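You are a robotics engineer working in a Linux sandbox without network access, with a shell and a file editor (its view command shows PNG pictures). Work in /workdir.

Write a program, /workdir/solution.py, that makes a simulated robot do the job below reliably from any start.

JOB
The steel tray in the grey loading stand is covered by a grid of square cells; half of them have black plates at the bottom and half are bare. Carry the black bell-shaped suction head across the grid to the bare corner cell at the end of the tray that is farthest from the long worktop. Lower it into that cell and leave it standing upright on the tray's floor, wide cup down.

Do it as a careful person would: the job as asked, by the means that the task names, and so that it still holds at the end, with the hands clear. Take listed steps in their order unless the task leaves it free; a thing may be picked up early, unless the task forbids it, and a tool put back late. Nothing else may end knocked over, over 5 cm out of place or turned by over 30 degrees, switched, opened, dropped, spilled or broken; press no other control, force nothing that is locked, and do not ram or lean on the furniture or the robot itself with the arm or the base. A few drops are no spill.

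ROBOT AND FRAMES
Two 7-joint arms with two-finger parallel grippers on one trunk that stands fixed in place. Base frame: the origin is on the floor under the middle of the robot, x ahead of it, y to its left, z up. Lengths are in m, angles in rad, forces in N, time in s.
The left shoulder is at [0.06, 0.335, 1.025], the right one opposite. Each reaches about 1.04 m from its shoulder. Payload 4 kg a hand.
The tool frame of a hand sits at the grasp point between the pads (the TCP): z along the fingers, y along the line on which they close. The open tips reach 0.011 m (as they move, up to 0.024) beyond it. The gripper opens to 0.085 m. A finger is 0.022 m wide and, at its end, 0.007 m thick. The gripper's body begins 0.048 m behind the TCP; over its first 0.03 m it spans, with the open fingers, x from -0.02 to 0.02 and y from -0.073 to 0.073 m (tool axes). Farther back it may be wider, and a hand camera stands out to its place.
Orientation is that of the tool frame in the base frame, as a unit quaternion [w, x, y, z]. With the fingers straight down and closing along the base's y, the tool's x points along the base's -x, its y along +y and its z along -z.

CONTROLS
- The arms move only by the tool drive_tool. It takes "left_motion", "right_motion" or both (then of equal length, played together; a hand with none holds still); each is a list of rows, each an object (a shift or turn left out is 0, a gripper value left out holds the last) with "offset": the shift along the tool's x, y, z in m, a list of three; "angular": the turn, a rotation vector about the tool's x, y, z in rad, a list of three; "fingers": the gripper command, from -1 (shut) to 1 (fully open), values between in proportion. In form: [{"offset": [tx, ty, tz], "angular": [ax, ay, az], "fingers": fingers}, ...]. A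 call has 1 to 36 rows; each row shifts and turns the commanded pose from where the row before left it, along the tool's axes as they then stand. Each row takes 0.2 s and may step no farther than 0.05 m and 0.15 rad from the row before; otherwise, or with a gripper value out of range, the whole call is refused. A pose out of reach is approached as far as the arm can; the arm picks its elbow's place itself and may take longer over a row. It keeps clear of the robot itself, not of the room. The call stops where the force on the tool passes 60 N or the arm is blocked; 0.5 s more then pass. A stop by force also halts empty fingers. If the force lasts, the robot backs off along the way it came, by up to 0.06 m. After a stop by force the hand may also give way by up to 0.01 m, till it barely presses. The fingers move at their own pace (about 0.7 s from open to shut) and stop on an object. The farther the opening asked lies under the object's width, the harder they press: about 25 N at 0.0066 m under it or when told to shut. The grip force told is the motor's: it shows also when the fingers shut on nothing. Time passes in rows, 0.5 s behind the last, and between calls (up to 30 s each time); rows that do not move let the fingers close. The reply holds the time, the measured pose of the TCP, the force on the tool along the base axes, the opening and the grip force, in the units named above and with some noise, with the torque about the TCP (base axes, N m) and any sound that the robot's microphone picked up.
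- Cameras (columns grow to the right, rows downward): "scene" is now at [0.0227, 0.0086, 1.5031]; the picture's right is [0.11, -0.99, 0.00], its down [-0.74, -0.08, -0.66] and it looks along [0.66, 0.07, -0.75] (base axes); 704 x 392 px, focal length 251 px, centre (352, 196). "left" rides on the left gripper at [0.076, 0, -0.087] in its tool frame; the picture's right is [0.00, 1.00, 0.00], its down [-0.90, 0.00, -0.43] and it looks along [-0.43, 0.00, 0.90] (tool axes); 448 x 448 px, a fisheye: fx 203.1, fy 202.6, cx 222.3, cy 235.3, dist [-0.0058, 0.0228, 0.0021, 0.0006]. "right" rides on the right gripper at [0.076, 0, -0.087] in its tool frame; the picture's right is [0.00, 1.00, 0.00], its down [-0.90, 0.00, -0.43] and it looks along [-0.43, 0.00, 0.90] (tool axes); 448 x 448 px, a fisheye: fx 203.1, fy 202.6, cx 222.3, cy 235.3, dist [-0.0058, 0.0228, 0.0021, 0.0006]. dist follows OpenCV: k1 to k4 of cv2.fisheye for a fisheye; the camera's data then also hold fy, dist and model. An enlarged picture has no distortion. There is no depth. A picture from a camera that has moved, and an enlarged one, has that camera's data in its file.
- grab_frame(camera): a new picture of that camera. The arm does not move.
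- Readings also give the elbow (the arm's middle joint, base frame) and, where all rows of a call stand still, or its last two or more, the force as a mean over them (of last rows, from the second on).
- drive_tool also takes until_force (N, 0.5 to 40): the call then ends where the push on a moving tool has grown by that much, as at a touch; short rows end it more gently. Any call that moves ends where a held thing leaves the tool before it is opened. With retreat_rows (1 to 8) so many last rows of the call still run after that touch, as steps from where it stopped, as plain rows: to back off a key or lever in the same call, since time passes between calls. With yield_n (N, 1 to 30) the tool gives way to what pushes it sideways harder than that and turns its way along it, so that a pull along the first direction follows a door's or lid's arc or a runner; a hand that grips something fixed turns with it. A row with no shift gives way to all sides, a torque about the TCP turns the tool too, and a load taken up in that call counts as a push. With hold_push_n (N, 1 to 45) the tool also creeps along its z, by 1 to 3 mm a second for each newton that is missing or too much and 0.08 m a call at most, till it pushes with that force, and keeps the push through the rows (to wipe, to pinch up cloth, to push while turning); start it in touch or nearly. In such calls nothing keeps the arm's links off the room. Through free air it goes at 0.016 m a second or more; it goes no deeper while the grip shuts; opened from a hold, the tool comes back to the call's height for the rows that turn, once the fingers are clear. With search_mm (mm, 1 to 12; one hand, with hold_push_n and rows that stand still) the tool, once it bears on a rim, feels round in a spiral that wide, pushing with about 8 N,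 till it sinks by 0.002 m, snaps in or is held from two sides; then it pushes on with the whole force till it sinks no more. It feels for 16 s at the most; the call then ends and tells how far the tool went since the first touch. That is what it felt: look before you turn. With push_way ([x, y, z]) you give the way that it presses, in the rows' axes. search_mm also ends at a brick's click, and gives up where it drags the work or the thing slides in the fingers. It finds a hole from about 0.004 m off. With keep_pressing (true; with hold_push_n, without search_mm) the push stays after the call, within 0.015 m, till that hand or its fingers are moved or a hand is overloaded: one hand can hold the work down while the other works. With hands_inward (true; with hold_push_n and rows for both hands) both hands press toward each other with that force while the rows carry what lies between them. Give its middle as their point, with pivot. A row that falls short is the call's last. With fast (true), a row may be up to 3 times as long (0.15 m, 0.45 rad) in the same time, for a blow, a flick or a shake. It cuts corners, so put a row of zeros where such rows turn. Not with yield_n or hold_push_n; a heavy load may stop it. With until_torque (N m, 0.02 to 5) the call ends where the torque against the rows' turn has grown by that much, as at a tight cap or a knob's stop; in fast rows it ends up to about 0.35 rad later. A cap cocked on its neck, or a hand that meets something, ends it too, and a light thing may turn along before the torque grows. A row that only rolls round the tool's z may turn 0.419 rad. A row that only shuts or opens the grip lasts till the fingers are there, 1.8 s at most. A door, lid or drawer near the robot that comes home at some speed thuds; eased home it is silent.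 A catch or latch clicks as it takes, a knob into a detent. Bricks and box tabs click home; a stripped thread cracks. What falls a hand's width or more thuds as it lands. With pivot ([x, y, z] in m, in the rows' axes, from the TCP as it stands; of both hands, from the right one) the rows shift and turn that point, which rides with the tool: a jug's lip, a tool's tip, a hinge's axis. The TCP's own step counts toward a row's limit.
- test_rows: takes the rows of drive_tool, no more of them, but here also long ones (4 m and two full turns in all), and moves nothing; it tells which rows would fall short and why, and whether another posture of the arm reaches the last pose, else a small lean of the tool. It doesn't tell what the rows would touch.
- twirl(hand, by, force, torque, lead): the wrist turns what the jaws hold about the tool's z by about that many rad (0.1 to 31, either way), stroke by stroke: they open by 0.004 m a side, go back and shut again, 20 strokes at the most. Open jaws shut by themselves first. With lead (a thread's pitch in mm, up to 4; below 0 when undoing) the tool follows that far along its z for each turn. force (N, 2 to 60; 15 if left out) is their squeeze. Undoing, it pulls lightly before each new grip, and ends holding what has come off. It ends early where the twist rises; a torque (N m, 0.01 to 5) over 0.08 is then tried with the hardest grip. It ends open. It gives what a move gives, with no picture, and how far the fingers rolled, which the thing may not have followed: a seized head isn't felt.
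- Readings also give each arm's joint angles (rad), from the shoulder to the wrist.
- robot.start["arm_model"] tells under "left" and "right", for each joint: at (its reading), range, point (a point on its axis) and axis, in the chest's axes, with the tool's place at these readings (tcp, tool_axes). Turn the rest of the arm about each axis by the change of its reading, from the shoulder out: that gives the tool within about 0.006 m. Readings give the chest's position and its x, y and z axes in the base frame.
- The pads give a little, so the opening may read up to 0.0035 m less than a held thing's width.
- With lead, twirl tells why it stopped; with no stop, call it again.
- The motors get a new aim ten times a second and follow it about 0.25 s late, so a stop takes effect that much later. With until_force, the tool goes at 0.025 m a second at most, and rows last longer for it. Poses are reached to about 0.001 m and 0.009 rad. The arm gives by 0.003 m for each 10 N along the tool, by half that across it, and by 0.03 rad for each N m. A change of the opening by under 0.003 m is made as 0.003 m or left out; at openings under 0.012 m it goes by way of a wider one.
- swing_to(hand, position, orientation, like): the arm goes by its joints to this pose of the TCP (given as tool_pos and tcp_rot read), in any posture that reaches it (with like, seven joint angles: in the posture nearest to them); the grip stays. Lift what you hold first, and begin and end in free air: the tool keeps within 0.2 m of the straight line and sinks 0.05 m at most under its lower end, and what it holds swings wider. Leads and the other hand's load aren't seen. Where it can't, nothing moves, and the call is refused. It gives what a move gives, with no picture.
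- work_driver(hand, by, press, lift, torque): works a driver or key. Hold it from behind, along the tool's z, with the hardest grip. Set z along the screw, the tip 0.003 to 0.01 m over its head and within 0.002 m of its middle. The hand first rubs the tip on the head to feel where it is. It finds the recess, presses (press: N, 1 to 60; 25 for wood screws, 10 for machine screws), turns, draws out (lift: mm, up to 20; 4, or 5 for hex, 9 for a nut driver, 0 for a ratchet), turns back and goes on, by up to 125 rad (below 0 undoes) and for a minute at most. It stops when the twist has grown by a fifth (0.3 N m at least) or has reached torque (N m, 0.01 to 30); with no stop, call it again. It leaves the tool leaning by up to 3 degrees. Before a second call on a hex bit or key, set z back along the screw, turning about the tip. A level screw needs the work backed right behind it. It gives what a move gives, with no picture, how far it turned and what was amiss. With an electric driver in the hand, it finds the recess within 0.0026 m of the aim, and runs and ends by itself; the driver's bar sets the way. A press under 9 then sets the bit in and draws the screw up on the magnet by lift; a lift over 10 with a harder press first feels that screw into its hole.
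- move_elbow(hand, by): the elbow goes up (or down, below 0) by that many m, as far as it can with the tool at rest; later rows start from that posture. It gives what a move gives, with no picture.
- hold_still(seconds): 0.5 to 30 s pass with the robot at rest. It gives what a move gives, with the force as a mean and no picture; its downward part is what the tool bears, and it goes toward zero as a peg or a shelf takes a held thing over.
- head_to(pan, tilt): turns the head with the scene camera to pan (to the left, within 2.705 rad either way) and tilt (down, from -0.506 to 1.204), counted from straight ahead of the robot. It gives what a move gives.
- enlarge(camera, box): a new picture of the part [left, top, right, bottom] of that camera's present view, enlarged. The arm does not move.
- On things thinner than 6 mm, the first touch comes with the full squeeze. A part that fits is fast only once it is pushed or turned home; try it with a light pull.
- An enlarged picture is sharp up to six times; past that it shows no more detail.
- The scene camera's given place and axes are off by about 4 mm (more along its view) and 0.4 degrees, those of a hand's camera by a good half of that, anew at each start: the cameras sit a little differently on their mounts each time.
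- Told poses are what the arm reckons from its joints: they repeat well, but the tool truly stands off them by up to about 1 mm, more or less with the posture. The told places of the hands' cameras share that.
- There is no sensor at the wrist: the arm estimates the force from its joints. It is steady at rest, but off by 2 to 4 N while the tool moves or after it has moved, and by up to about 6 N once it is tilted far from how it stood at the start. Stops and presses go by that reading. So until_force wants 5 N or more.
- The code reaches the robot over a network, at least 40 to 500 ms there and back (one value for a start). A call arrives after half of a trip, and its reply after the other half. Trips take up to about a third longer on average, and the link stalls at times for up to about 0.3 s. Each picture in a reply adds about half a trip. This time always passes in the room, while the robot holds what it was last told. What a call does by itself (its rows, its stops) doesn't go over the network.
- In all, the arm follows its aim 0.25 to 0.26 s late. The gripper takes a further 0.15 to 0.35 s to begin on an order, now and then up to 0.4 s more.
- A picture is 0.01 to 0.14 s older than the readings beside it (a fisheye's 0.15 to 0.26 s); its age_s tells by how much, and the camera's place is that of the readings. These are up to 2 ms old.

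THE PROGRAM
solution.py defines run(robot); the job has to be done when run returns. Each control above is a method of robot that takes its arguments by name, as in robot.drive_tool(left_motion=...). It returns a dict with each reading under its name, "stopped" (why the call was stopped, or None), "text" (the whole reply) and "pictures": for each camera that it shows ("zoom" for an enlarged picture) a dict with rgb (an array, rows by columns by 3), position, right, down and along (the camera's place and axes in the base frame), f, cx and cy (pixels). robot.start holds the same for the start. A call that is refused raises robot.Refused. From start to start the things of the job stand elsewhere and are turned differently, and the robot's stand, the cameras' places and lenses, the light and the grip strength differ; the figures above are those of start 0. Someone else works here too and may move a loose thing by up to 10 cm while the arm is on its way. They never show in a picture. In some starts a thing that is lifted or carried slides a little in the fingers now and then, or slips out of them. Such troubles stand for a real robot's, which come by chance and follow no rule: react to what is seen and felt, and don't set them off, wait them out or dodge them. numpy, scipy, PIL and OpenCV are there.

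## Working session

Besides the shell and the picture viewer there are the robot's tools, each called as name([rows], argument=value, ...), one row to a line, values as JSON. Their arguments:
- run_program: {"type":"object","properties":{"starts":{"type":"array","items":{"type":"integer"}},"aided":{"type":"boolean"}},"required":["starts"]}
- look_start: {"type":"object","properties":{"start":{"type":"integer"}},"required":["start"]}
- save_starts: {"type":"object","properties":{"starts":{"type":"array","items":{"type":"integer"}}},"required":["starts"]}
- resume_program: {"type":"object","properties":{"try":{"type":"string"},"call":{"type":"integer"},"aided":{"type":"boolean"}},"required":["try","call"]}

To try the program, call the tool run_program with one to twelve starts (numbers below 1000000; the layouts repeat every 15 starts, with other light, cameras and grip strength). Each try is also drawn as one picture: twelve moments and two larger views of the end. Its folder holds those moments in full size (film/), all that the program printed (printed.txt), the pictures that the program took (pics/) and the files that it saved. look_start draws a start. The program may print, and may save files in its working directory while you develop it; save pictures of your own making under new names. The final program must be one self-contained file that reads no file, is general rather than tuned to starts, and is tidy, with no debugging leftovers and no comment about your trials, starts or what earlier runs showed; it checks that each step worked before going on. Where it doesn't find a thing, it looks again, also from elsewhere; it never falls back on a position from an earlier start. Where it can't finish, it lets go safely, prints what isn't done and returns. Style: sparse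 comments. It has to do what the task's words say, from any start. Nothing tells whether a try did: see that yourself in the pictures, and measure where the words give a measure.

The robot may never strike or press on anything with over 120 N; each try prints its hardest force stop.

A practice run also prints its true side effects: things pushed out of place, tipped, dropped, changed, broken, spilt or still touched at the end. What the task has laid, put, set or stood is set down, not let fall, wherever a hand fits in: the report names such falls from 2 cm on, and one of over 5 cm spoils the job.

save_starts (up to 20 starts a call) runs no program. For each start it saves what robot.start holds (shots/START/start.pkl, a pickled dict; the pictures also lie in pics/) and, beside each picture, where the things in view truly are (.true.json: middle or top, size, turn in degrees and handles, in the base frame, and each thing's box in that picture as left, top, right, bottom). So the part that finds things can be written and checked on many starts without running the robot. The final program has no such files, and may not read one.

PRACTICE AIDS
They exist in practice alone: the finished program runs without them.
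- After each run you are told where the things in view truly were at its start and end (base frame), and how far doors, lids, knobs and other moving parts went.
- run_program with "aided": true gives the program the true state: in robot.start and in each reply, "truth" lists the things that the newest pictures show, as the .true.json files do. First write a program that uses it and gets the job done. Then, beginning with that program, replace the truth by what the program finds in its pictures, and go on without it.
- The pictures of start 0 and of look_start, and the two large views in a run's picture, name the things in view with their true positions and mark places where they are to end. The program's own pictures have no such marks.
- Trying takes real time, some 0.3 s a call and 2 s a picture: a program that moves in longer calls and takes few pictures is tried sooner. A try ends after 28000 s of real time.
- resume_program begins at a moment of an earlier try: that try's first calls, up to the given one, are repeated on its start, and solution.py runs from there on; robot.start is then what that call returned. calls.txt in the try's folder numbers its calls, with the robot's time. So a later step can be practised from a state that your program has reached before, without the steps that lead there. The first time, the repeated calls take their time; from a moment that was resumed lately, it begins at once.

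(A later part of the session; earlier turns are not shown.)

```bash
cd /workdir && cat dev.sh lg.sh dl.sh seg.sh; cat src/y_model.py | cut -c1-200; cat src/z_dev.py; cat e7.py 2>/dev/null || cat src/e7.py; cat ed.py
```

```text
cat src/a_vision.py src/b_arm.py src/c_job.py > prog.py; cat prog.py src/y_model.py src/z_dev.py $1 > solution.py; python -c "import solution"
for d in runs/$1_start*; do echo "== $d $(grep -o ' t [0-9.]* ' $d/full.txt | tail -1) plans $(grep ' plan ' $d/log.txt | sed "s/.*plan ('\(.\)[a-z]*', [-0-9]*, \([0-9]*\), \([0-9.]*\)).*/\1\2\/\3/" | tr '\n' ' ') probes $(grep -c 'feel . \[-*0. -*0. -9.\]' $d/full.txt) vents $(grep -c ' vent ' $d/log.txt) slid $(grep -c 'has_slid True' $d/log.txt) grid $(grep -c GRID $d/log.txt)"; grep -e Looking -e 'Not done' -e Error -e 'hand stays' $d/log.txt | cut -c1-110; done
for d in runs/$1_start*; do echo == $d; sed "s/{'name.*'centre': \(\[[^]]*\]\).*'tilt': \([0-9]*\).*}/\1 T\2/" $d/log.txt | grep -v -e survey -e 'pick.*tilt 0.*T 0' -e 'plan.*, 1) .*tilt 0' | sh f.sh | sed 's/\(plan.*\) idx.*/\1/'; done
sed "s/[][(),>']//g; s/  */ /g; s/drive //; s/ 0\./ ./g; s/ -0\./ -./g" runs/$1/full.txt | cut -c1-${4:-125} | awk "/^ ?#$2 /,/^ ?#$3 /" | grep -v -e grab_frame -e enlarge -e 'has_slid False' -e ' level '

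MODEL={'left': {'at': [-0.01902, 0.23667, -0.55571, 1.33448, 0.12409, 1.60396, 2.62114], 'range': [[-3.05433, 3.05433], [-2.19911, 2.19911], [-3.05433, 3.05433], [0.03491, 2.53073], [-3.05433, 3.05433


# ---- development harness (not part of the final program)
import sys, pickle, traceback, time
_run = run
class Spy:
    def __init__(s, r):
        s.r = r; s.Refused = r.Refused; s.start = dict(r.start); s.last = dict(r.start); s.n = 0; s.T = None
        if 'arm_model' not in s.start:
            s.start['arm_model'] = MODEL; s.start.update(r.hold_still(seconds=0.5)); s.last = dict(s.start)
    def __getattr__(s, k):
        def call(**a):
            rep = getattr(s.r, k)(**a); s.n += 1; s.last.update(rep)
            t = {t['name']: t for t in rep.get('truth', [])}.get('suction head'); s.T = t or s.T
            G = {t['name']: t for t in rep.get('truth', [])}.get('steel cell grid')
            if G and (G['centre'], G['tilt']) != getattr(Spy, 'G', None): Spy.G = (G['centre'], G['tilt']); print('GRID', Spy.G)
            if k in ('grab_frame', 'enlarge'):
                pickle.dump(s.last, open('p%03d.pkl' % s.n, 'wb')); print('  #%d' % s.n, k, a['camera'], file=s.full)
            elif k != 'head_to':
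                h = a.get('hand') or ('left' if 'left_motion' in a else 'right'); rows = a.get(h + '_motion', [])
                print('  #%d' % s.n, k[:5], h[0], len(rows), 't', rep['time_s'], rep[h + '_tool_pos'], 'F', rep[h + '_contact_force'], 'w', rep[h + '_gripper_width'], 'T', t and (t['centre'], t['tilt']), (rep['stopped'] or '')[:90], [l for l in rep['text'].split('\n') if 'sound' in l] or '', file=s.full)
            return rep
        return call
class Tee:
    def __init__(s, *f): s.f = f
    def write(s, x):
        for f in s.f: f.write(x)
    def flush(s): pass
def run(robot):
    spy = Spy(robot); spy.full = open('full.txt', 'w', buffering=1); out = sys.stdout
    sys.stdout = Tee(open('log.txt', 'w', buffering=1), spy.full); np.set_printoptions(precision=1, suppress=True, linewidth=200)
    def wrap(name):
        f = getattr(Job, name)
        def g(self, *a, **k):
            r = f(self, *a, **k); h, T = (r if name == 'survey' else self.head), spy.T
            if isinstance(r, Grasp): x = (r.arm.name, round(np.degrees(r.bearing)), round(np.degrees(r.tilt)), r.depth)
            elif name == 'sight': x = (r - self.mark).ravel() * 1e3 if self.mark is not None else ''
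            else: x = r if isinstance(r, bool) else ''
            print('#%d' % spy.n, 't%.0f' % spy.last['time_s'], name, x, 'idx', self.grid.index(h.centre), 'z%.3f tilt %.0f s%.2f' % (h.centre[2], tilt_of(h.axis), h.score), *(('| err', (h.centre - T['centre']) * 1e3, 'T', T['tilt']) if T else ()), file=spy.full if name in ('sight', 'track', 'stand', 'level') or r is False else sys.stdout)
            return r
        setattr(Job, name, g)
    for n in 'survey find_head plan track vent pick has_slid sight stand leave_cell enter_cell seat'.split(): wrap(n)
    _feel = Arm.feel
    def feel(self, way, step=0.003):
        miss = self.miss; lags = []; mv = self.move
        def m(*a, **k):
            r = mv(*a, **k); lags.append((miss - self.miss) @ unit(way) * 1e3); return r
        self.move = m; r = _feel(self, way, step); del self.move
        print('#%d' % spy.n, 'feel', self.name[0], way * 1e3, np.array(lags), r, file=spy.full); return r
    Arm.feel = feel
    try: _run(spy)
    except Exception: traceback.print_exc(file=sys.stdout); print('CRASH', file=out)
    sys.stdout = out

def _run(robot):
    job = Job(robot); rng = np.random.default_rng(SEED + int(robot.start['pictures']['scene']['rgb'].sum()) % 1000)
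    job.head = job.survey()
    try:
        for kind in KINDS:
            grasp = job.plan(job.grid.cell(job.staging()), [1]); arm = grasp.arm
            job.other(arm).rest(); job.pick(grasp); job.lift(arm, 0.045); gap = CARRY_GAP; tip = 0
            if kind == 'a': idx = np.array([0.5 + rng.choice([-1, 1]) * rng.uniform(0.15, 0.35), rng.choice([1.0, 2.0, 3.0]) + rng.uniform(-0.2, 0.2)])
            if kind == 'b': idx = np.array([0.5, rng.uniform(1, 3.5)]); tip = rng.uniform(0.3, 0.6)
            if kind == 'r': idx = np.array([2.5, 5.7]); tip = rng.uniform(0.75, 0.85)
            if kind == 'c': idx = rng.uniform(0.03, 0.2) + rng.uniform(-0.03, 0.03, 2); gap = 0.004
            p = job.grid.cell(idx); p[2] = job.grid.ground(p)
            job.bring(arm, p + 0.045 * UP, arm.steered(arm.aim.rotation, p, 1) @ turn([0, tip, 0])); job.bring(arm, p + gap * UP)
            arm.grip(0.064); arm.let_go(); robot.hold_still(seconds=1); job.frame(arm.name); print('DROP', kind, robot.T, job.grid.index(np.array(robot.T['centre'])))
            job.find_head(arm)
            for _ in range(5):
                if job.stands_at(GRID_Z) or job.stands_at(STAND_Z): print('RECOVERED'); break
                if job.stands_at(FLOOR_Z) and job.off_goal() < 0.006: print('HOME'); return
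                job.advance()
            else: print('STUCK'); return
    except (GiveUp, Mishap) as e: print('Not done', e)
SEED, KINDS = 1, 'abaccc'
def edit(p,*pairs):
    p='/workdir/src/'+p; s=open(p).read()
    for x in pairs:
        if len(x)==3: a=s[s.index(x[0]):s.index(x[1],s.index(x[0]))]; b=x[2]
        else: a,b=x
        assert s.count(a)==1,(a,s.count(a))
        s=s.replace(a,b)
    open(p,'w').write(s)
```

```bash
cd /workdir && sh dev.sh
```

```text
(no output)
```

run_program(starts=[3,6,7,20,21,22,23,24], aided=true)

```text
start 3: the program ran to its end; ended at 142 s after 92 calls; force stops 0; side effects: none; picture: runs/019_start3/film.png
truly, at the start (base frame, m): suction head middle [0.518, 0.16, 0.89], turned -33.0 degrees; first outer open grid cell top [0.693, -0.153, 0.795], turned 135.0 degrees; loading stand middle [0.711, 0.001, 0.43], turned 135.0 degrees; disc deburrer plug middle [0.25, 0.467, 0.912], turned 135.0 degrees
truly, at the end (base frame, m): suction head middle [0.694, -0.152, 0.825], turned -64.0 degrees; first outer open grid cell top [0.693, -0.153, 0.795], turned 135.0 degrees; loading stand middle [0.711, 0.001, 0.43], turned 135.0 degrees; machined bush middle [0.419, 0.642, 0.902], turned 135.0 degrees; disc deburrer plug middle [0.25, 0.467, 0.912], turned 135.0 degrees; disc deburrer cord middle [0.286, 0.524, 0.896]; square cover plate middle [0.615, 0.553, 0.871], turned 131.0 degrees; machined bush middle [0.467, 0.689, 0.902], turned 135.0 degrees; finished part carrier middle [0.396, 0.665, 0.876], turned 135.0 degrees; red-ringed short bush middle [0.373, 0.688, 0.902], turned 135.0 degrees; abrasive disc middle [0.175, 0.599, 0.961], turned to 0.0 degrees (shut 0.0, open 360.0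); square cover plate middle [0.691, 0.48, 0.871], turned 136.0 degrees; machined bush middle [0.421, 0.735, 0.902], turned 135.0 degrees
truly, parts that move: abrasive disc turns from 0 (shut) to 360 (open) degrees: 0 at the start, 0 to 0 on the way, 0 at the end; vent button slides from 0 (shut) to 3 (open) mm: -0 at the start, -0 to 3 on the way, -0 at the end; sliding carrier plate slides from 0 (shut) to 240 (open) mm: 0 at the start, 0 to 0 on the way, 0 at the end

start 6: the program ran to its end; ended at 115 s after 92 calls; force stops 0; side effects: none; picture: runs/019_start6/film.png
truly, at the start (base frame, m): suction head middle [0.671, 0.291, 0.89], turned 14.0 degrees; first outer open grid cell top [0.728, -0.188, 0.795], turned 135.0 degrees; loading stand middle [0.746, -0.034, 0.43], turned 135.0 degrees; vent button middle [0.671, 0.291, 0.922], slid to -0.0 (shut 0.0, open 0.003); disc deburrer plug middle [0.286, 0.431, 0.912], turned 135.0 degrees; disc deburrer cord middle [0.321, 0.489, 0.896]; black nest plate middle [0.662, -0.026, 0.8], turned 135.0 degrees
truly, at the end (base frame, m): suction head middle [0.729, -0.187, 0.825], turned -40.0 degrees; first outer open grid cell top [0.728, -0.188, 0.795], turned 135.0 degrees; loading stand middle [0.746, -0.034, 0.43], turned 135.0 degrees; machined bush middle [0.454, 0.606, 0.902], turned 135.0 degrees; disc deburrer plug middle [0.286, 0.431, 0.912], turned 135.0 degrees; disc deburrer cord middle [0.321, 0.489, 0.896]; machined bush middle [0.502, 0.654, 0.902], turned 135.0 degrees; red-ringed short bush middle [0.408, 0.652, 0.902], turned 135.0 degrees; finished part carrier middle [0.431, 0.629, 0.876], turned 135.0 degrees; abrasive disc middle [0.21, 0.564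, 0.961], turned to 0.0 degrees (shut 0.0, open 360.0); machined bush middle [0.456, 0.7, 0.902], turned 135.0 degrees; square cover plate middle [0.653, 0.569, 0.871], turned 131.0 degrees; square cover plate middle [0.729, 0.496, 0.871], turned 136.0 degrees
truly, parts that move: vent button slides from 0 (shut) to 3 (open) mm: -0 at the start, -0 to -0 on the way, -0 at the end; abrasive disc turns from 0 (shut) to 360 (open) degrees: 0 at the start, 0 to 0 on the way, 0 at the end; sliding carrier plate slides from 0 (shut) to 240 (open) mm: 0 at the start, 0 to 0 on the way, 0 at the end

start 7: the program ran to its end; ended at 83 s after 71 calls; force stops 0; side effects: none; picture: runs/019_start7/film.png
truly, at the start (base frame, m): suction head middle [0.694, 0.261, 0.89], turned -38.0 degrees; first outer open grid cell top [0.728, -0.188, 0.795], turned 135.0 degrees; loading stand middle [0.746, -0.034, 0.43], turned 135.0 degrees; disc deburrer plug middle [0.286, 0.431, 0.912], turned 135.0 degrees; disc deburrer cord middle [0.321, 0.489, 0.896]; black nest plate middle [0.662, -0.026, 0.8], turned 135.0 degrees; abrasive disc middle [0.21, 0.564, 0.961], turned to 0.0 degrees (shut 0.0, open 360.0)
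truly, at the end (base frame, m): suction head middle [0.728, -0.188, 0.825], turned -66.0 degrees; first outer open grid cell top [0.728, -0.188, 0.795], turned 135.0 degrees; loading stand middle [0.746, -0.034, 0.43], turned 135.0 degrees; machined bush middle [0.454, 0.606, 0.902], turned 135.0 degrees; disc deburrer plug middle [0.286, 0.431, 0.912], turned 135.0 degrees; disc deburrer cord middle [0.321, 0.489, 0.896]; machined bush middle [0.502, 0.654, 0.902], turned 135.0 degrees; red-ringed short bush middle [0.408, 0.652, 0.902], turned 135.0 degrees; finished part carrier middle [0.431, 0.629, 0.876], turned 135.0 degrees; abrasive disc middle [0.21, 0.564, 0.961], turned to 0.0 degrees (shut 0.0, open 360.0); machined bush middle [0.456, 0.7, 0.902], turned 135.0 degrees; square cover plate middle [0.71, 0.625, 0.871], turned 131.0 degrees; square cover plate middle [0.786, 0.552, 0.871], turned 136.0 degrees
truly, parts that move: abrasive disc turns from 0 (shut) to 360 (open) degrees: 0 at the start, 0 to 0 on the way, 0 at the end; vent button slides from 0 (shut) to 3 (open) mm: -0 at the start, -0 to -0 on the way, -0 at the end; sliding carrier plate slides from 0 (shut) to 240 (open) mm: 0 at the start, 0 to 0 on the way, 0 at the end

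start 20: the program ran to its end; ended at 154 s after 132 calls; force stops 0; side effects: none; picture: runs/019_start20/film.png
truly, at the start (base frame, m): suction head middle [0.742, 0.366, 0.89], turned -16.0 degrees; first outer open grid cell top [0.764, -0.153, 0.795], turned 135.0 degrees; loading stand middle [0.782, 0.001, 0.43], turned 135.0 degrees; disc deburrer plug middle [0.321, 0.467, 0.912], turned 135.0 degrees; disc deburrer cord middle [0.357, 0.524, 0.896]; black nest plate middle [0.697, 0.009, 0.8], turned 135.0 degrees; abrasive disc middle [0.245, 0.599, 0.961], turned to 0.0 degrees (shut 0.0, open 360.0); vent button middle [0.742, 0.366, 0.922], slid to -0.0 (shut 0.0, open 0.003)
truly, at the end (base frame, m): suction head middle [0.764, -0.152, 0.825], turned -45.0 degrees; first outer open grid cell top [0.764, -0.153, 0.795], turned 135.0 degrees; loading stand middle [0.782, 0.001, 0.43], turned 135.0 degrees; disc deburrer plug middle [0.321, 0.467, 0.912], turned 135.0 degrees; disc deburrer cord middle [0.357, 0.524, 0.896]; machined bush middle [0.49, 0.642, 0.902], turned 135.0 degrees; abrasive disc middle [0.245, 0.599, 0.961], turned to 0.0 degrees (shut 0.0, open 360.0); red-ringed short bush middle [0.444, 0.688, 0.902], turned 135.0 degrees; finished part carrier middle [0.467, 0.665, 0.876], turned 135.0 degrees; machined bush middle [0.537, 0.689, 0.902], turned 135.0 degrees; square cover plate middle [0.622, 0.617, 0.871], turned 131.0 degrees; machined bush middle [0.491, 0.735, 0.902], turned 135.0 degrees; square cover plate middle [0.697, 0.544, 0.871], turned 136.0 degrees
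truly, parts that move: abrasive disc turns from 0 (shut) to 360 (open) degrees: 0 at the start, 0 to 0 on the way, 0 at the end; vent button slides from 0 (shut) to 3 (open) mm: -0 at the start, -0 to 3 on the way, -0 at the end; sliding carrier plate slides from 0 (shut) to 240 (open) mm: 0 at the start, 0 to 0 on the way, 0 at the end

start 21: the program ran to its end; ended at 135 s after 113 calls; force stops 0; side effects: none; picture: runs/019_start21/film.png
truly, at the start (base frame, m): suction head middle [0.671, 0.291, 0.89], turned 14.0 degrees; first outer open grid cell top [0.728, -0.188, 0.795], turned 135.0 degrees; loading stand middle [0.746, -0.034, 0.43], turned 135.0 degrees; abrasive disc middle [0.21, 0.564, 0.961], turned to 0.0 degrees (shut 0.0, open 360.0); disc deburrer cord middle [0.321, 0.489, 0.896]; disc deburrer plug middle [0.286, 0.431, 0.912], turned 135.0 degrees; red-ringed short bush middle [0.408, 0.652, 0.902], turned 135.0 degrees; machined bush middle [0.454, 0.606, 0.902], turned 135.0 degrees; finished part carrier middle [0.431, 0.629, 0.876], turned 135.0 degrees; machined bush middle [0.456, 0.7, 0.902], turned 135.0 degrees; machined bush middle [0.502, 0.654, 0.902], turned 135.0 degrees; parts scale middle [0.339, 0.82, 0.879], turned 135.0 degrees; reject bin middle [0.057, 0.778, 0.915], turned 135.0 degrees; parts scale tare button middle [0.361, 0.92, 0.889], slid to -0.0 (shut 0.0, open 0.002); lid middle [0.219, 0.955, 0.933], turned 135.0 degrees; black nest plate middle [0.662, -0.026, 0.8], turned 135.0 degrees
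truly, at the end (base frame, m): suction head middle [0.729, -0.188, 0.825], turned -14.0 degrees; first outer open grid cell top [0.728, -0.188, 0.795], turned 135.0 degrees; loading stand middle [0.746, -0.034, 0.43], turned 135.0 degrees; machined bush middle [0.454, 0.606, 0.902], turned 135.0 degrees; disc deburrer plug middle [0.286, 0.431, 0.912], turned 135.0 degrees; disc deburrer cord middle [0.321, 0.489, 0.896]; machined bush middle [0.502, 0.654, 0.902], turned 135.0 degrees; red-ringed short bush middle [0.408, 0.652, 0.902], turned 135.0 degrees; finished part carrier middle [0.431, 0.629, 0.876], turned 135.0 degrees; abrasive disc middle [0.21, 0.564, 0.961], turned to 0.0 degrees (shut 0.0, open 360.0); machined bush middle [0.456, 0.7, 0.902], turned 135.0 degrees; square cover plate middle [0.653, 0.569, 0.871], turned 131.0 degrees; square cover plate middle [0.729, 0.496, 0.871], turned 136.0 degrees
truly, parts that move: abrasive disc turns from 0 (shut) to 360 (open) degrees: 0 at the start, 0 to 0 on the way, 0 at the end; parts scale tare button slides from 0 (shut) to 2 (open) mm: -0 at the start, -0 to -0 on the way, -0 at the end; vent button slides from 0 (shut) to 3 (open) mm: -0 at the start, -0 to 3 on the way, -0 at the end; sliding carrier plate slides from 0 (shut) to 240 (open) mm: 0 at the start, 0 to 0 on the way, 0 at the end

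start 22: the program ran to its end; ended at 160 s after 103 calls; force stops 0; side effects: none; picture: runs/019_start22/film.png
truly, at the start (base frame, m): suction head middle [0.694, 0.261, 0.89], turned -38.0 degrees; first outer open grid cell top [0.728, -0.188, 0.795], turned 135.0 degrees; loading stand middle [0.746, -0.034, 0.43], turned 135.0 degrees; disc deburrer plug middle [0.286, 0.431, 0.912], turned 135.0 degrees; disc deburrer cord middle [0.321, 0.489, 0.896]; black nest plate middle [0.662, -0.026, 0.8], turned 135.0 degrees
truly, at the end (base frame, m): suction head middle [0.729, -0.187, 0.825], turned -71.0 degrees; first outer open grid cell top [0.728, -0.188, 0.795], turned 135.0 degrees; loading stand middle [0.746, -0.034, 0.43], turned 135.0 degrees; machined bush middle [0.454, 0.606, 0.902], turned 135.0 degrees; disc deburrer plug middle [0.286, 0.431, 0.912], turned 135.0 degrees; disc deburrer cord middle [0.321, 0.489, 0.896]; machined bush middle [0.502, 0.654, 0.902], turned 135.0 degrees; red-ringed short bush middle [0.408, 0.652, 0.902], turned 135.0 degrees; finished part carrier middle [0.431, 0.629, 0.876], turned 135.0 degrees; abrasive disc middle [0.21, 0.564, 0.961], turned to 0.0 degrees (shut 0.0, open 360.0); machined bush middle [0.456, 0.7, 0.902], turned 135.0 degrees; square cover plate middle [0.71, 0.625, 0.871], turned 131.0 degrees; square cover plate middle [0.786, 0.552, 0.871], turned 136.0 degrees
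truly, parts that move: abrasive disc turns from 0 (shut) to 360 (open) degrees: 0 at the start, 0 to 0 on the way, 0 at the end; vent button slides from 0 (shut) to 3 (open) mm: -0 at the start, -0 to 3 on the way, -0 at the end; sliding carrier plate slides from 0 (shut) to 240 (open) mm: 0 at the start, 0 to 0 on the way, 0 at the end

start 23: the program ran to its end; ended at 82 s after 69 calls; force stops 0; side effects: none; picture: runs/019_start23/film.png
truly, at the start (base frame, m): suction head middle [0.424, 0.047, 0.89], turned -138.0 degrees; first outer open grid cell top [0.728, -0.188, 0.795], turned 135.0 degrees; loading stand middle [0.746, -0.034, 0.43], turned 135.0 degrees; vent button middle [0.424, 0.047, 0.922], slid to -0.0 (shut 0.0, open 0.003); disc deburrer plug middle [0.286, 0.431, 0.912], turned 135.0 degrees; disc deburrer cord middle [0.321, 0.489, 0.896]; black nest plate middle [0.662, -0.026, 0.8], turned 135.0 degrees
truly, at the end (base frame, m): suction head middle [0.729, -0.187, 0.825], turned -166.0 degrees; first outer open grid cell top [0.728, -0.188, 0.795], turned 135.0 degrees; loading stand middle [0.746, -0.034, 0.43], turned 135.0 degrees; machined bush middle [0.454, 0.606, 0.902], turned 135.0 degrees; disc deburrer plug middle [0.286, 0.431, 0.912], turned 135.0 degrees; disc deburrer cord middle [0.321, 0.489, 0.896]; machined bush middle [0.502, 0.654, 0.902], turned 135.0 degrees; red-ringed short bush middle [0.408, 0.652, 0.902], turned 135.0 degrees; finished part carrier middle [0.431, 0.629, 0.876], turned 135.0 degrees; abrasive disc middle [0.21, 0.564, 0.961], turned to 0.0 degrees (shut 0.0, open 360.0); machined bush middle [0.456, 0.7, 0.902], turned 135.0 degrees; square cover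 plate middle [0.688, 0.603, 0.871], turned 131.0 degrees; square cover plate middle [0.764, 0.53, 0.871], turned 136.0 degrees
truly, parts that move: vent button slides from 0 (shut) to 3 (open) mm: -0 at the start, -0 to -0 on the way, -0 at the end; abrasive disc turns from 0 (shut) to 360 (open) degrees: 0 at the start, 0 to 0 on the way, 0 at the end; sliding carrier plate slides from 0 (shut) to 240 (open) mm: 0 at the start, 0 to 0 on the way, 0 at the end

start 24: the program ran to its end; ended at 127 s after 97 calls; force stops 0; side effects: none; picture: runs/019_start24/film.png
truly, at the start (base frame, m): suction head middle [0.619, 0.282, 0.89], turned -78.0 degrees; first outer open grid cell top [0.728, -0.118, 0.795], turned 135.0 degrees; loading stand middle [0.746, 0.036, 0.43], turned 135.0 degrees; abrasive disc middle [0.21, 0.634, 0.961], turned to 0.0 degrees (shut 0.0, open 360.0); disc deburrer plug middle [0.286, 0.502, 0.912], turned 135.0 degrees; disc deburrer cord middle [0.321, 0.56, 0.896]; red-ringed short bush middle [0.408, 0.723, 0.902], turned 135.0 degrees; machined bush middle [0.454, 0.677, 0.902], turned 135.0 degrees; finished part carrier middle [0.431, 0.7, 0.876], turned 135.0 degrees; machined bush middle [0.456, 0.771, 0.902], turned 135.0 degrees; machined bush middle [0.502, 0.725, 0.902], turned 135.0 degrees; parts scale middle [0.339, 0.891, 0.879], turned 135.0 degrees; square cover plate middle [0.588, 0.651, 0.871], turned 131.0 degrees; reject bin middle [0.057, 0.849, 0.915], turned 135.0 degrees
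truly, at the end (base frame, m): suction head middle [0.729, -0.118, 0.825], turned -112.0 degrees; loading stand middle [0.746, 0.036, 0.43], turned 135.0 degrees; disc deburrer plug middle [0.286, 0.502, 0.912], turned 135.0 degrees; disc deburrer cord middle [0.321, 0.56, 0.896]; machined bush middle [0.454, 0.677, 0.902], turned 135.0 degrees; abrasive disc middle [0.21, 0.634, 0.961], turned to 0.0 degrees (shut 0.0, open 360.0); square cover plate middle [0.588, 0.651, 0.871], turned 131.0 degrees; finished part carrier middle [0.431, 0.7, 0.876], turned 135.0 degrees; red-ringed short bush middle [0.408, 0.723, 0.902], turned 135.0 degrees; machined bush middle [0.502, 0.725, 0.902], turned 135.0 degrees; square cover plate middle [0.664, 0.578, 0.871], turned 136.0 degrees; machined bush middle [0.456, 0.771, 0.902], turned 135.0 degrees
truly, parts that move: abrasive disc turns from 0 (shut) to 360 (open) degrees: 0 at the start, 0 to 0 on the way, 0 at the end; vent button slides from 0 (shut) to 3 (open) mm: -0 at the start, -0 to 3 on the way, -0 at the end; sliding carrier plate slides from 0 (shut) to 240 (open) mm: 0 at the start, 0 to 0 on the way, 0 at the end
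```

```bash
cd /workdir; sh lg.sh 019
```

```text
== runs/019_start20  t 153.5  plans l27/1 l27/1 l32/0  probes 1 vents 1 slid 4 grid 1
== runs/019_start21  t 134.7  plans r37/1 r12/0  probes 1 vents 2 slid 0 grid 1
== runs/019_start22  t 160.1  plans r37/1 l27/1 l27/0  probes 1 vents 1 slid 0 grid 1
Looking again: the head is out of this hand's reach
== runs/019_start23  t 82.2  plans r12/1 r12/0  probes 1 vents 0 slid 0 grid 1
== runs/019_start24  t 126.7  plans l22/1 l22/0  probes 1 vents 1 slid 2 grid 1
== runs/019_start3  t 141.5  plans r12/1 r12/0  probes 1 vents 1 slid 0 grid 1
== runs/019_start6  t 114.4  plans r37/1 r12/0 r12/0  probes 0 vents 0 slid 3 grid 1
Looking again: the head is not in the fingers
== runs/019_start7  t 83.2  plans r37/1 r12/0  probes 1 vents 0 slid 0 grid 1
```

View /workdir/runs/019_start22/film.png

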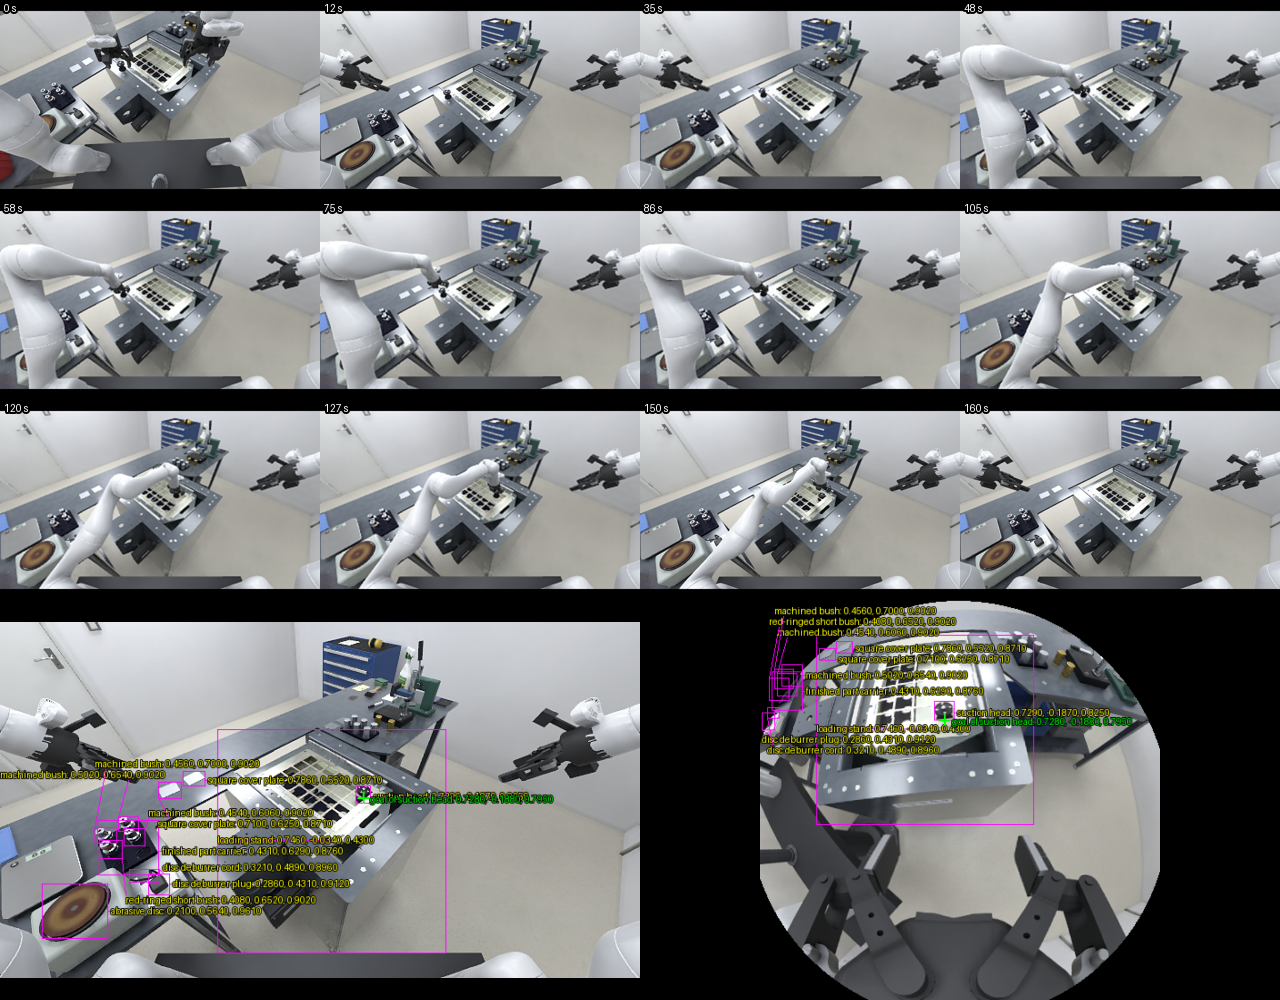

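```bash
cd /workdir && for s in 20 21 3; do echo == $s; sh seg.sh 019_start$s 7 22 150; done
```

```text
== 20
 #7 l 5 t 19.0 .7403 .3653 .9576 F -.8 1.2 -1.0 w .0852 T .742 .366 .89 0 
#8 t19 track idx 5.3 5.9 z0.890 tilt 0 s0.85 | err .9 -1.3 -. T 0
 #9 l 1 t 20.4 .7432 .3642 .9568 F .6 1.0 -.3 w .0852 T .742 .366 .89 0 
#10 t20 track idx 5.3 5.9 z0.890 tilt 0 s0.82 | err .7 -.8 -. T 0
 #11 l 6 t 23.8 .7423 .3663 .9016 F .2 1.5 -.8 w .0852 T .742 .366 .89 0 
#12 t24 track idx 5.3 5.9 z0.890 tilt 0 s0.84 | err 1.1 -1.4 -. T 0
 #13 l 1 t 25.3 .7423 .3652 .8975 F .4 1.6 -.7 w .0852 T .742 .366 .89 0 
 #14 l 1 t 26.8 .7424 .3656 .8976 F .6 1.6 -.9 w .0624 T .742 .366 .89 0 
 #15 l 4 t 28.3 .7428 .3658 .9074 F 1.0 1.7 -10.0 w .0564 T .742 .366 .89 0 
 #16 l 1 t 30.5 .7437 .3654 .9091 F .7 1.8 -1.0 w .0653 T .742 .366 .89 0 
 #17 l 1 t 32.0 .7436 .3654 .9088 F .8 2.0 -1.1 w .0852 T .742 .366 .89 0 
#18 t32 track idx 5.3 5.9 z0.890 tilt 0 s0.81 | err 1. -1.2 -. T 0
 #19 l 3 t 34.0 .7427 .3652 .966 F -.5 .8 -.9 w .0852 T .742 .366 .89 0 
#20 t34 track idx 5.3 5.9 z0.890 tilt 0 s0.83 | err 1.3 -1.3 -. T 0
 #21 l 1 t 35.4 .7406 .3652 .966 F -.5 1.2 -1.5 w .0852 T .742 .366 .89 0 
 #22 l 1 t 37.3 .7408 .365 .965 F -.4 1.2 -1.5 w .0 T .742 .366 .89 0 
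== 21
 #7 r 5 t 26.5 .6621 .2966 .9576 F 1.7 -1.3 2.3 w .0852 T .671 .291 .89 0 
#8 t26 track idx 4.5 5.8 z0.890 tilt 0 s0.90 | err -3. 1.1 -. T 0
 #9 r 1 t 27.5 .6688 .2921 .9569 F 1.3 -.5 2.0 w .0852 T .671 .291 .89 0 
#10 t28 track idx 4.5 5.8 z0.890 tilt 0 s0.91 | err -3.1 1.5 . T 0
 #11 r 6 t 30.6 .6669 .2927 .9008 F .7 -2.1 3.1 w .0852 T .671 .291 .89 0 
#12 t31 track idx 4.5 5.8 z0.890 tilt 0 s0.90 | err -3.3 1.1 -. T 0
 #13 r 1 t 31.7 .6671 .2915 .8971 F -.1 .1 3.0 w .0852 T .671 .291 .89 0 
 #14 r 1 t 32.9 .6676 .292 .8976 F .4 -.9 3.4 w .0624 T .671 .291 .89 0 
 #15 r 4 t 35.3 .6678 .2899 .902 F 2.8 -3.4 2.9 w .0559 T .67 .292 .89 1 
 #16 r 1 t 36.6 .6669 .2922 .9109 F -.6 -1.3 1.3 w .0648 T .671 .291 .89 0 
 #17 r 1 t 38.0 .667 .2922 .9105 F .0 -.9 1.7 w .0848 T .671 .291 .89 0 
#18 t38 track idx 4.5 5.8 z0.890 tilt 0 s0.91 | err -3.5 2. -. T 0
 #19 r 3 t 39.6 .6672 .2923 .9648 F .7 -.5 1.9 w .0848 T .671 .291 .89 0 
#20 t40 track idx 4.5 5.9 z0.890 tilt 0 s0.89 | err -3.1 1.9 -. T 0
 #21 r 1 t 40.7 .6626 .2866 .9646 F 1.1 -1.6 1.6 w .0848 T .671 .291 .89 0 
 #22 r 1 t 42.5 .6626 .2869 .9648 F 1.4 -1.6 1.6 w .0 T .671 .291 .89 0 
== 3
 #7 r 5 t 24.2 .5154 .1596 .957 F .3 -1.3 .7 w .0851 T .466 .128 .89 0 
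#8 t24 track idx .6 5.5 z0.890 tilt 0 s0.89 | err 1.5 -.7 -. T 0
 #9 r 3 t 26.6 .4667 .1262 .9564 F -1.4 -.4 -.4 w .0851 T .466 .128 .89 0 
#10 t27 track idx .6 5.5 z0.890 tilt 0 s0.91 | err 2.1 -.3 . T 0
 #11 r 6 t 30.5 .4686 .1278 .9022 F -.5 -1.0 -.9 w .0851 T .466 .128 .89 0 
#12 t30 track idx .6 5.5 z0.890 tilt 0 s0.90 | err 2. -.5 . T 0
 #13 r 1 t 32.5 .4687 .1279 .8989 F -.5 -1.5 -1.0 w .0851 T .466 .128 .89 0 
 #14 r 1 t 34.1 .4686 .1278 .8989 F -.5 -1.4 -1.0 w .0619 T .466 .128 .89 0 
 #15 r 4 t 35.8 .468 .1282 .9088 F -1.8 .1 -8.2 w .0563 T .467 .128 .89 1 
 #16 r 1 t 37.4 .468 .1283 .9101 F -2.1 -1.1 -4.0 w .0563 T .467 .128 .89 1 
 #17 r 1 t 38.5 .468 .1281 .9102 F -.2 .0 -11.9 w .0563 T .467 .128 .89 1 
 #18 r 1 t 39.7 .4681 .1284 .9102 F -2.8 -2.1 -9.8 w .0563 T .467 .128 .89 1 
#18 feel r . . 4.5 4.4 1.3 True
 #19 r 1 t 42.3 .4683 .1288 .9109 F -1.1 -1.6 .2 w .0651 T .466 .128 .89 0 
 #20 r 1 t 44.0 .4681 .1287 .9104 F -1.0 -1.5 .0 w .0851 T .466 .128 .89 0 
#21 t44 track idx .6 5.5 z0.890 tilt 0 s0.90 | err 2. -.9 . T 0
 #22 r 3 t 46.4 .4688 .1275 .968 F -1.0 -.5 -1.7 w .0851 T .466 .128 .89 0 
```

```bash
cd /workdir && for s in 7 23 6; do echo == $s; sh seg.sh 019_start$s 7 22 150; done; ls; ls runs | tr '\n' ' '
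```

```text
== 7
 #7 r 5 t 19.5 .6851 .2643 .957 F -.7 -.4 1.4 w .0852 T .616 .213 .89 0 
#8 t20 track idx 3.4 5.5 z0.890 tilt 0 s0.86 | err 18.8 9.9 -. T 0
 #9 r 4 t 21.3 .6323 .2208 .9571 F 3.3 .0 2.1 w .0852 T .613 .212 .89 0 
#10 t21 track idx 3. 5.6 z0.890 tilt 0 s0.90 | err .3 -1.7 -. T 0
 #11 r 2 t 22.7 .6126 .2106 .9572 F 4.0 .9 2.0 w .0852 T .613 .212 .89 0 
#12 t23 track idx 3. 5.6 z0.890 tilt 0 s0.93 | err 1. -1. -. T 0
 #13 r 6 t 25.9 .614 .2111 .9016 F 2.5 -1.8 1.3 w .0852 T .613 .212 .89 0 
#14 t26 track idx 3. 5.6 z0.890 tilt 0 s0.90 | err 1. -1.5 . T 0
 #15 r 1 t 27.0 .6141 .2105 .8978 F 1.6 -2.0 1.7 w .0852 T .613 .212 .89 0 
 #16 r 1 t 28.4 .6141 .2105 .898 F 1.6 -1.8 1.7 w .0619 T .613 .212 .89 0 
 #17 r 4 t 30.0 .6141 .2101 .9102 F 1.9 -.1 -.3 w .0559 T .614 .211 .899 0 
 #18 r 1 t 31.7 .6145 .2105 .9103 F .8 .1 .7 w .0559 T .615 .211 .899 0 
 #19 r 1 t 32.6 .6146 .2105 .9159 F .4 .6 -.2 w .0559 T .615 .211 .904 0 
#19 feel r . . 4.5 -1.1 False
#20 t33 sight idx 3.1 5.6 z0.905 tilt 0 s0.86 | err .9 -1.2 .9 T 0
#20 t33 pick idx 3.1 5.6 z0.905 tilt 0 s0.86 | err .9 -1.2 .9 T 0
 #21 r 2 t 33.9 .6144 .2104 .9247 F 2.8 -.4 -.3 w .0559 T .615 .211 .913 0 
== 23
 #7 r 5 t 25.2 .4359 .0386 .9574 F -.7 -.8 1.2 w .0853 T .424 .047 .89 0 
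#8 t25 track idx -.8 5.9 z0.890 tilt 0 s0.89 | err -1.4 1.7 -. T 0
 #9 r 1 t 26.2 .4227 .0477 .957 F .6 -1.8 1.6 w .0853 T .424 .047 .89 0 
#10 t26 track idx -.7 5.9 z0.890 tilt 0 s0.88 | err -1.6 -.2 -. T 0
 #11 r 6 t 29.2 .4219 .0477 .9022 F .2 .1 2.8 w .0853 T .424 .047 .89 0 
#12 t29 track idx -.7 5.9 z0.890 tilt 0 s0.90 | err -2.2 .9 -. T 0
 #13 r 1 t 30.4 .4222 .0481 .8979 F .9 -.9 1.3 w .0853 T .424 .047 .89 0 
 #14 r 1 t 31.6 .4221 .0481 .8979 F .7 -.8 1.1 w .0623 T .424 .047 .89 0 
 #15 r 4 t 32.9 .4219 .0491 .9105 F .7 -.6 -1.1 w .0563 T .423 .05 .898 0 
 #16 r 1 t 34.6 .4222 .048 .9102 F 1.0 .4 .4 w .0563 T .423 .049 .897 0 
 #17 r 1 t 35.4 .4219 .0489 .9154 F 2.0 -1.6 -2.1 w .0563 T .422 .049 .903 0 
#17 feel r . . 4.5 -.7 False
#18 t35 sight idx -.7 5.9 z0.900 tilt 0 s0.91 | err -1.5 .4 -2.5 T 0
#18 t35 pick idx -.7 5.9 z0.900 tilt 0 s0.91 | err -1.5 .4 -2.5 T 0
 #19 r 2 t 36.6 .4218 .0481 .9297 F 1.7 -.5 -1.2 w .0563 T .423 .049 .917 0 
#20 t37 sight -. . .1 .1 .1 .1 idx -.7 5.9 z0.915 tilt 0 s0.00 | err -2.6 -.3 -2.2 T 0
 #21 r 5 t 38.3 .4885 .0989 .929 F -.9 -.1 -.6 w .0563 T .489 .099 .916 0 
== 6
 #7 r 5 t 19.7 .6712 .2901 .958 F -.2 1.2 -.8 w .0851 T .667 .26 .89 0 
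#8 t20 track idx 4.1 5.6 z0.890 tilt 0 s0.85 | err -.1 -2.1 . T 0
 #9 r 2 t 22.1 .6679 .2576 .9554 F .0 .2 .6 w .0851 T .667 .26 .89 0 
#10 t22 track idx 4.1 5.5 z0.890 tilt 0 s0.88 | err -.2 -1.3 . T 0
 #11 r 6 t 26.2 .6661 .2592 .903 F -1.0 -.4 -1.4 w .0851 T .667 .26 .89 0 
#12 t26 track idx 4.1 5.5 z0.890 tilt 0 s0.88 | err .2 -1.3 -. T 0
 #13 r 1 t 27.9 .6671 .259 .8988 F -2.1 -1.2 .4 w .0851 T .667 .26 .89 0 
 #14 r 1 t 29.2 .6672 .259 .8987 F -2.2 -1.2 .3 w .0622 T .667 .26 .89 0 
 #15 r 4 t 30.7 .6669 .2585 .9119 F .0 -.5 -2.4 w .0562 T .668 .26 .9 0 
 #16 r 1 t 32.1 .6671 .2586 .912 F .1 -.4 -1.4 w .0562 T .668 .26 .9 0 
 #17 r 1 t 33.1 .6671 .2589 .9167 F -.5 -.4 -3.1 w .0562 T .668 .26 .905 0 
#17 feel r . . 4.5 -.2 False
#18 t33 sight idx 4.2 5.5 z0.905 tilt 0 s0.86 | err .1 -1.7 .1 T 0
#18 t33 pick idx 4.2 5.5 z0.905 tilt 0 s0.86 | err .1 -1.7 .1 T 0
 #19 r 2 t 34.7 .6663 .2587 .9266 F -.4 .3 -2.8 w .0562 T .667 .26 .915 0 
#20 t35 sight -. -. . .2 .2 -. idx 4.1 5.6 z0.915 tilt 0 s0.00 | err .3 -1.9 . T 0
 #21 r 5 t 37.1 .6032 .209 .9275 F -.5 .0 -1.1 w .0559 T .603 .21 .915 3 
cal.py
dev.sh
dl.sh
e1.py
e2.py
e3.py
e4.py
e5.py
e6.py
e7.py
ed.py
f.sh
geo.py
kin.py
lg.sh
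lib.py
mk.sh
mont.py
pics
prog.py
runs
s.sh
seg.sh
shots
solution.py
src
start0
t.py
t2.py
xl.py
002_start0 003_start0 004_start0 004_start1 004_start2 004_start3 004_start4 004_start5 005_start1 006_start0 006_start10 006_start11 006_start14 006_start2 006_start3 006_start4 006_start5 006_start6 006_start7 006_start8 006_start9 007_start0 007_start10 007_start3 007_start5 007_start6 007_start7 008_start17 008_start19 008_start28 008_start29 008_start3 008_start32 008_start33 008_start34 009_start0 009_start19 009_start3 009_start7 010_start1 010_start10 010_start28 010_start3 010_start7 011_start1 011_start3 011_start7 011_start8 012_start1 012_start28 012_start6 012_start8 013_start0 013_start19 013_start3 013_start6 013_start7 013_start8 014_start0 014_start12 014_start13 014_start15 014_start16 014_start18 014_start6 014_start7 015_start15 016_start0 016_start12 016_start15 016_start16 016_start5 017_start13 017_start14 017_start18 017_start8 018_start13 018_start14 018_start18 018_start8 019_start20 019_start21 019_start22 019_start23 019_start24 019_start3 019_start6 019_start7 
```

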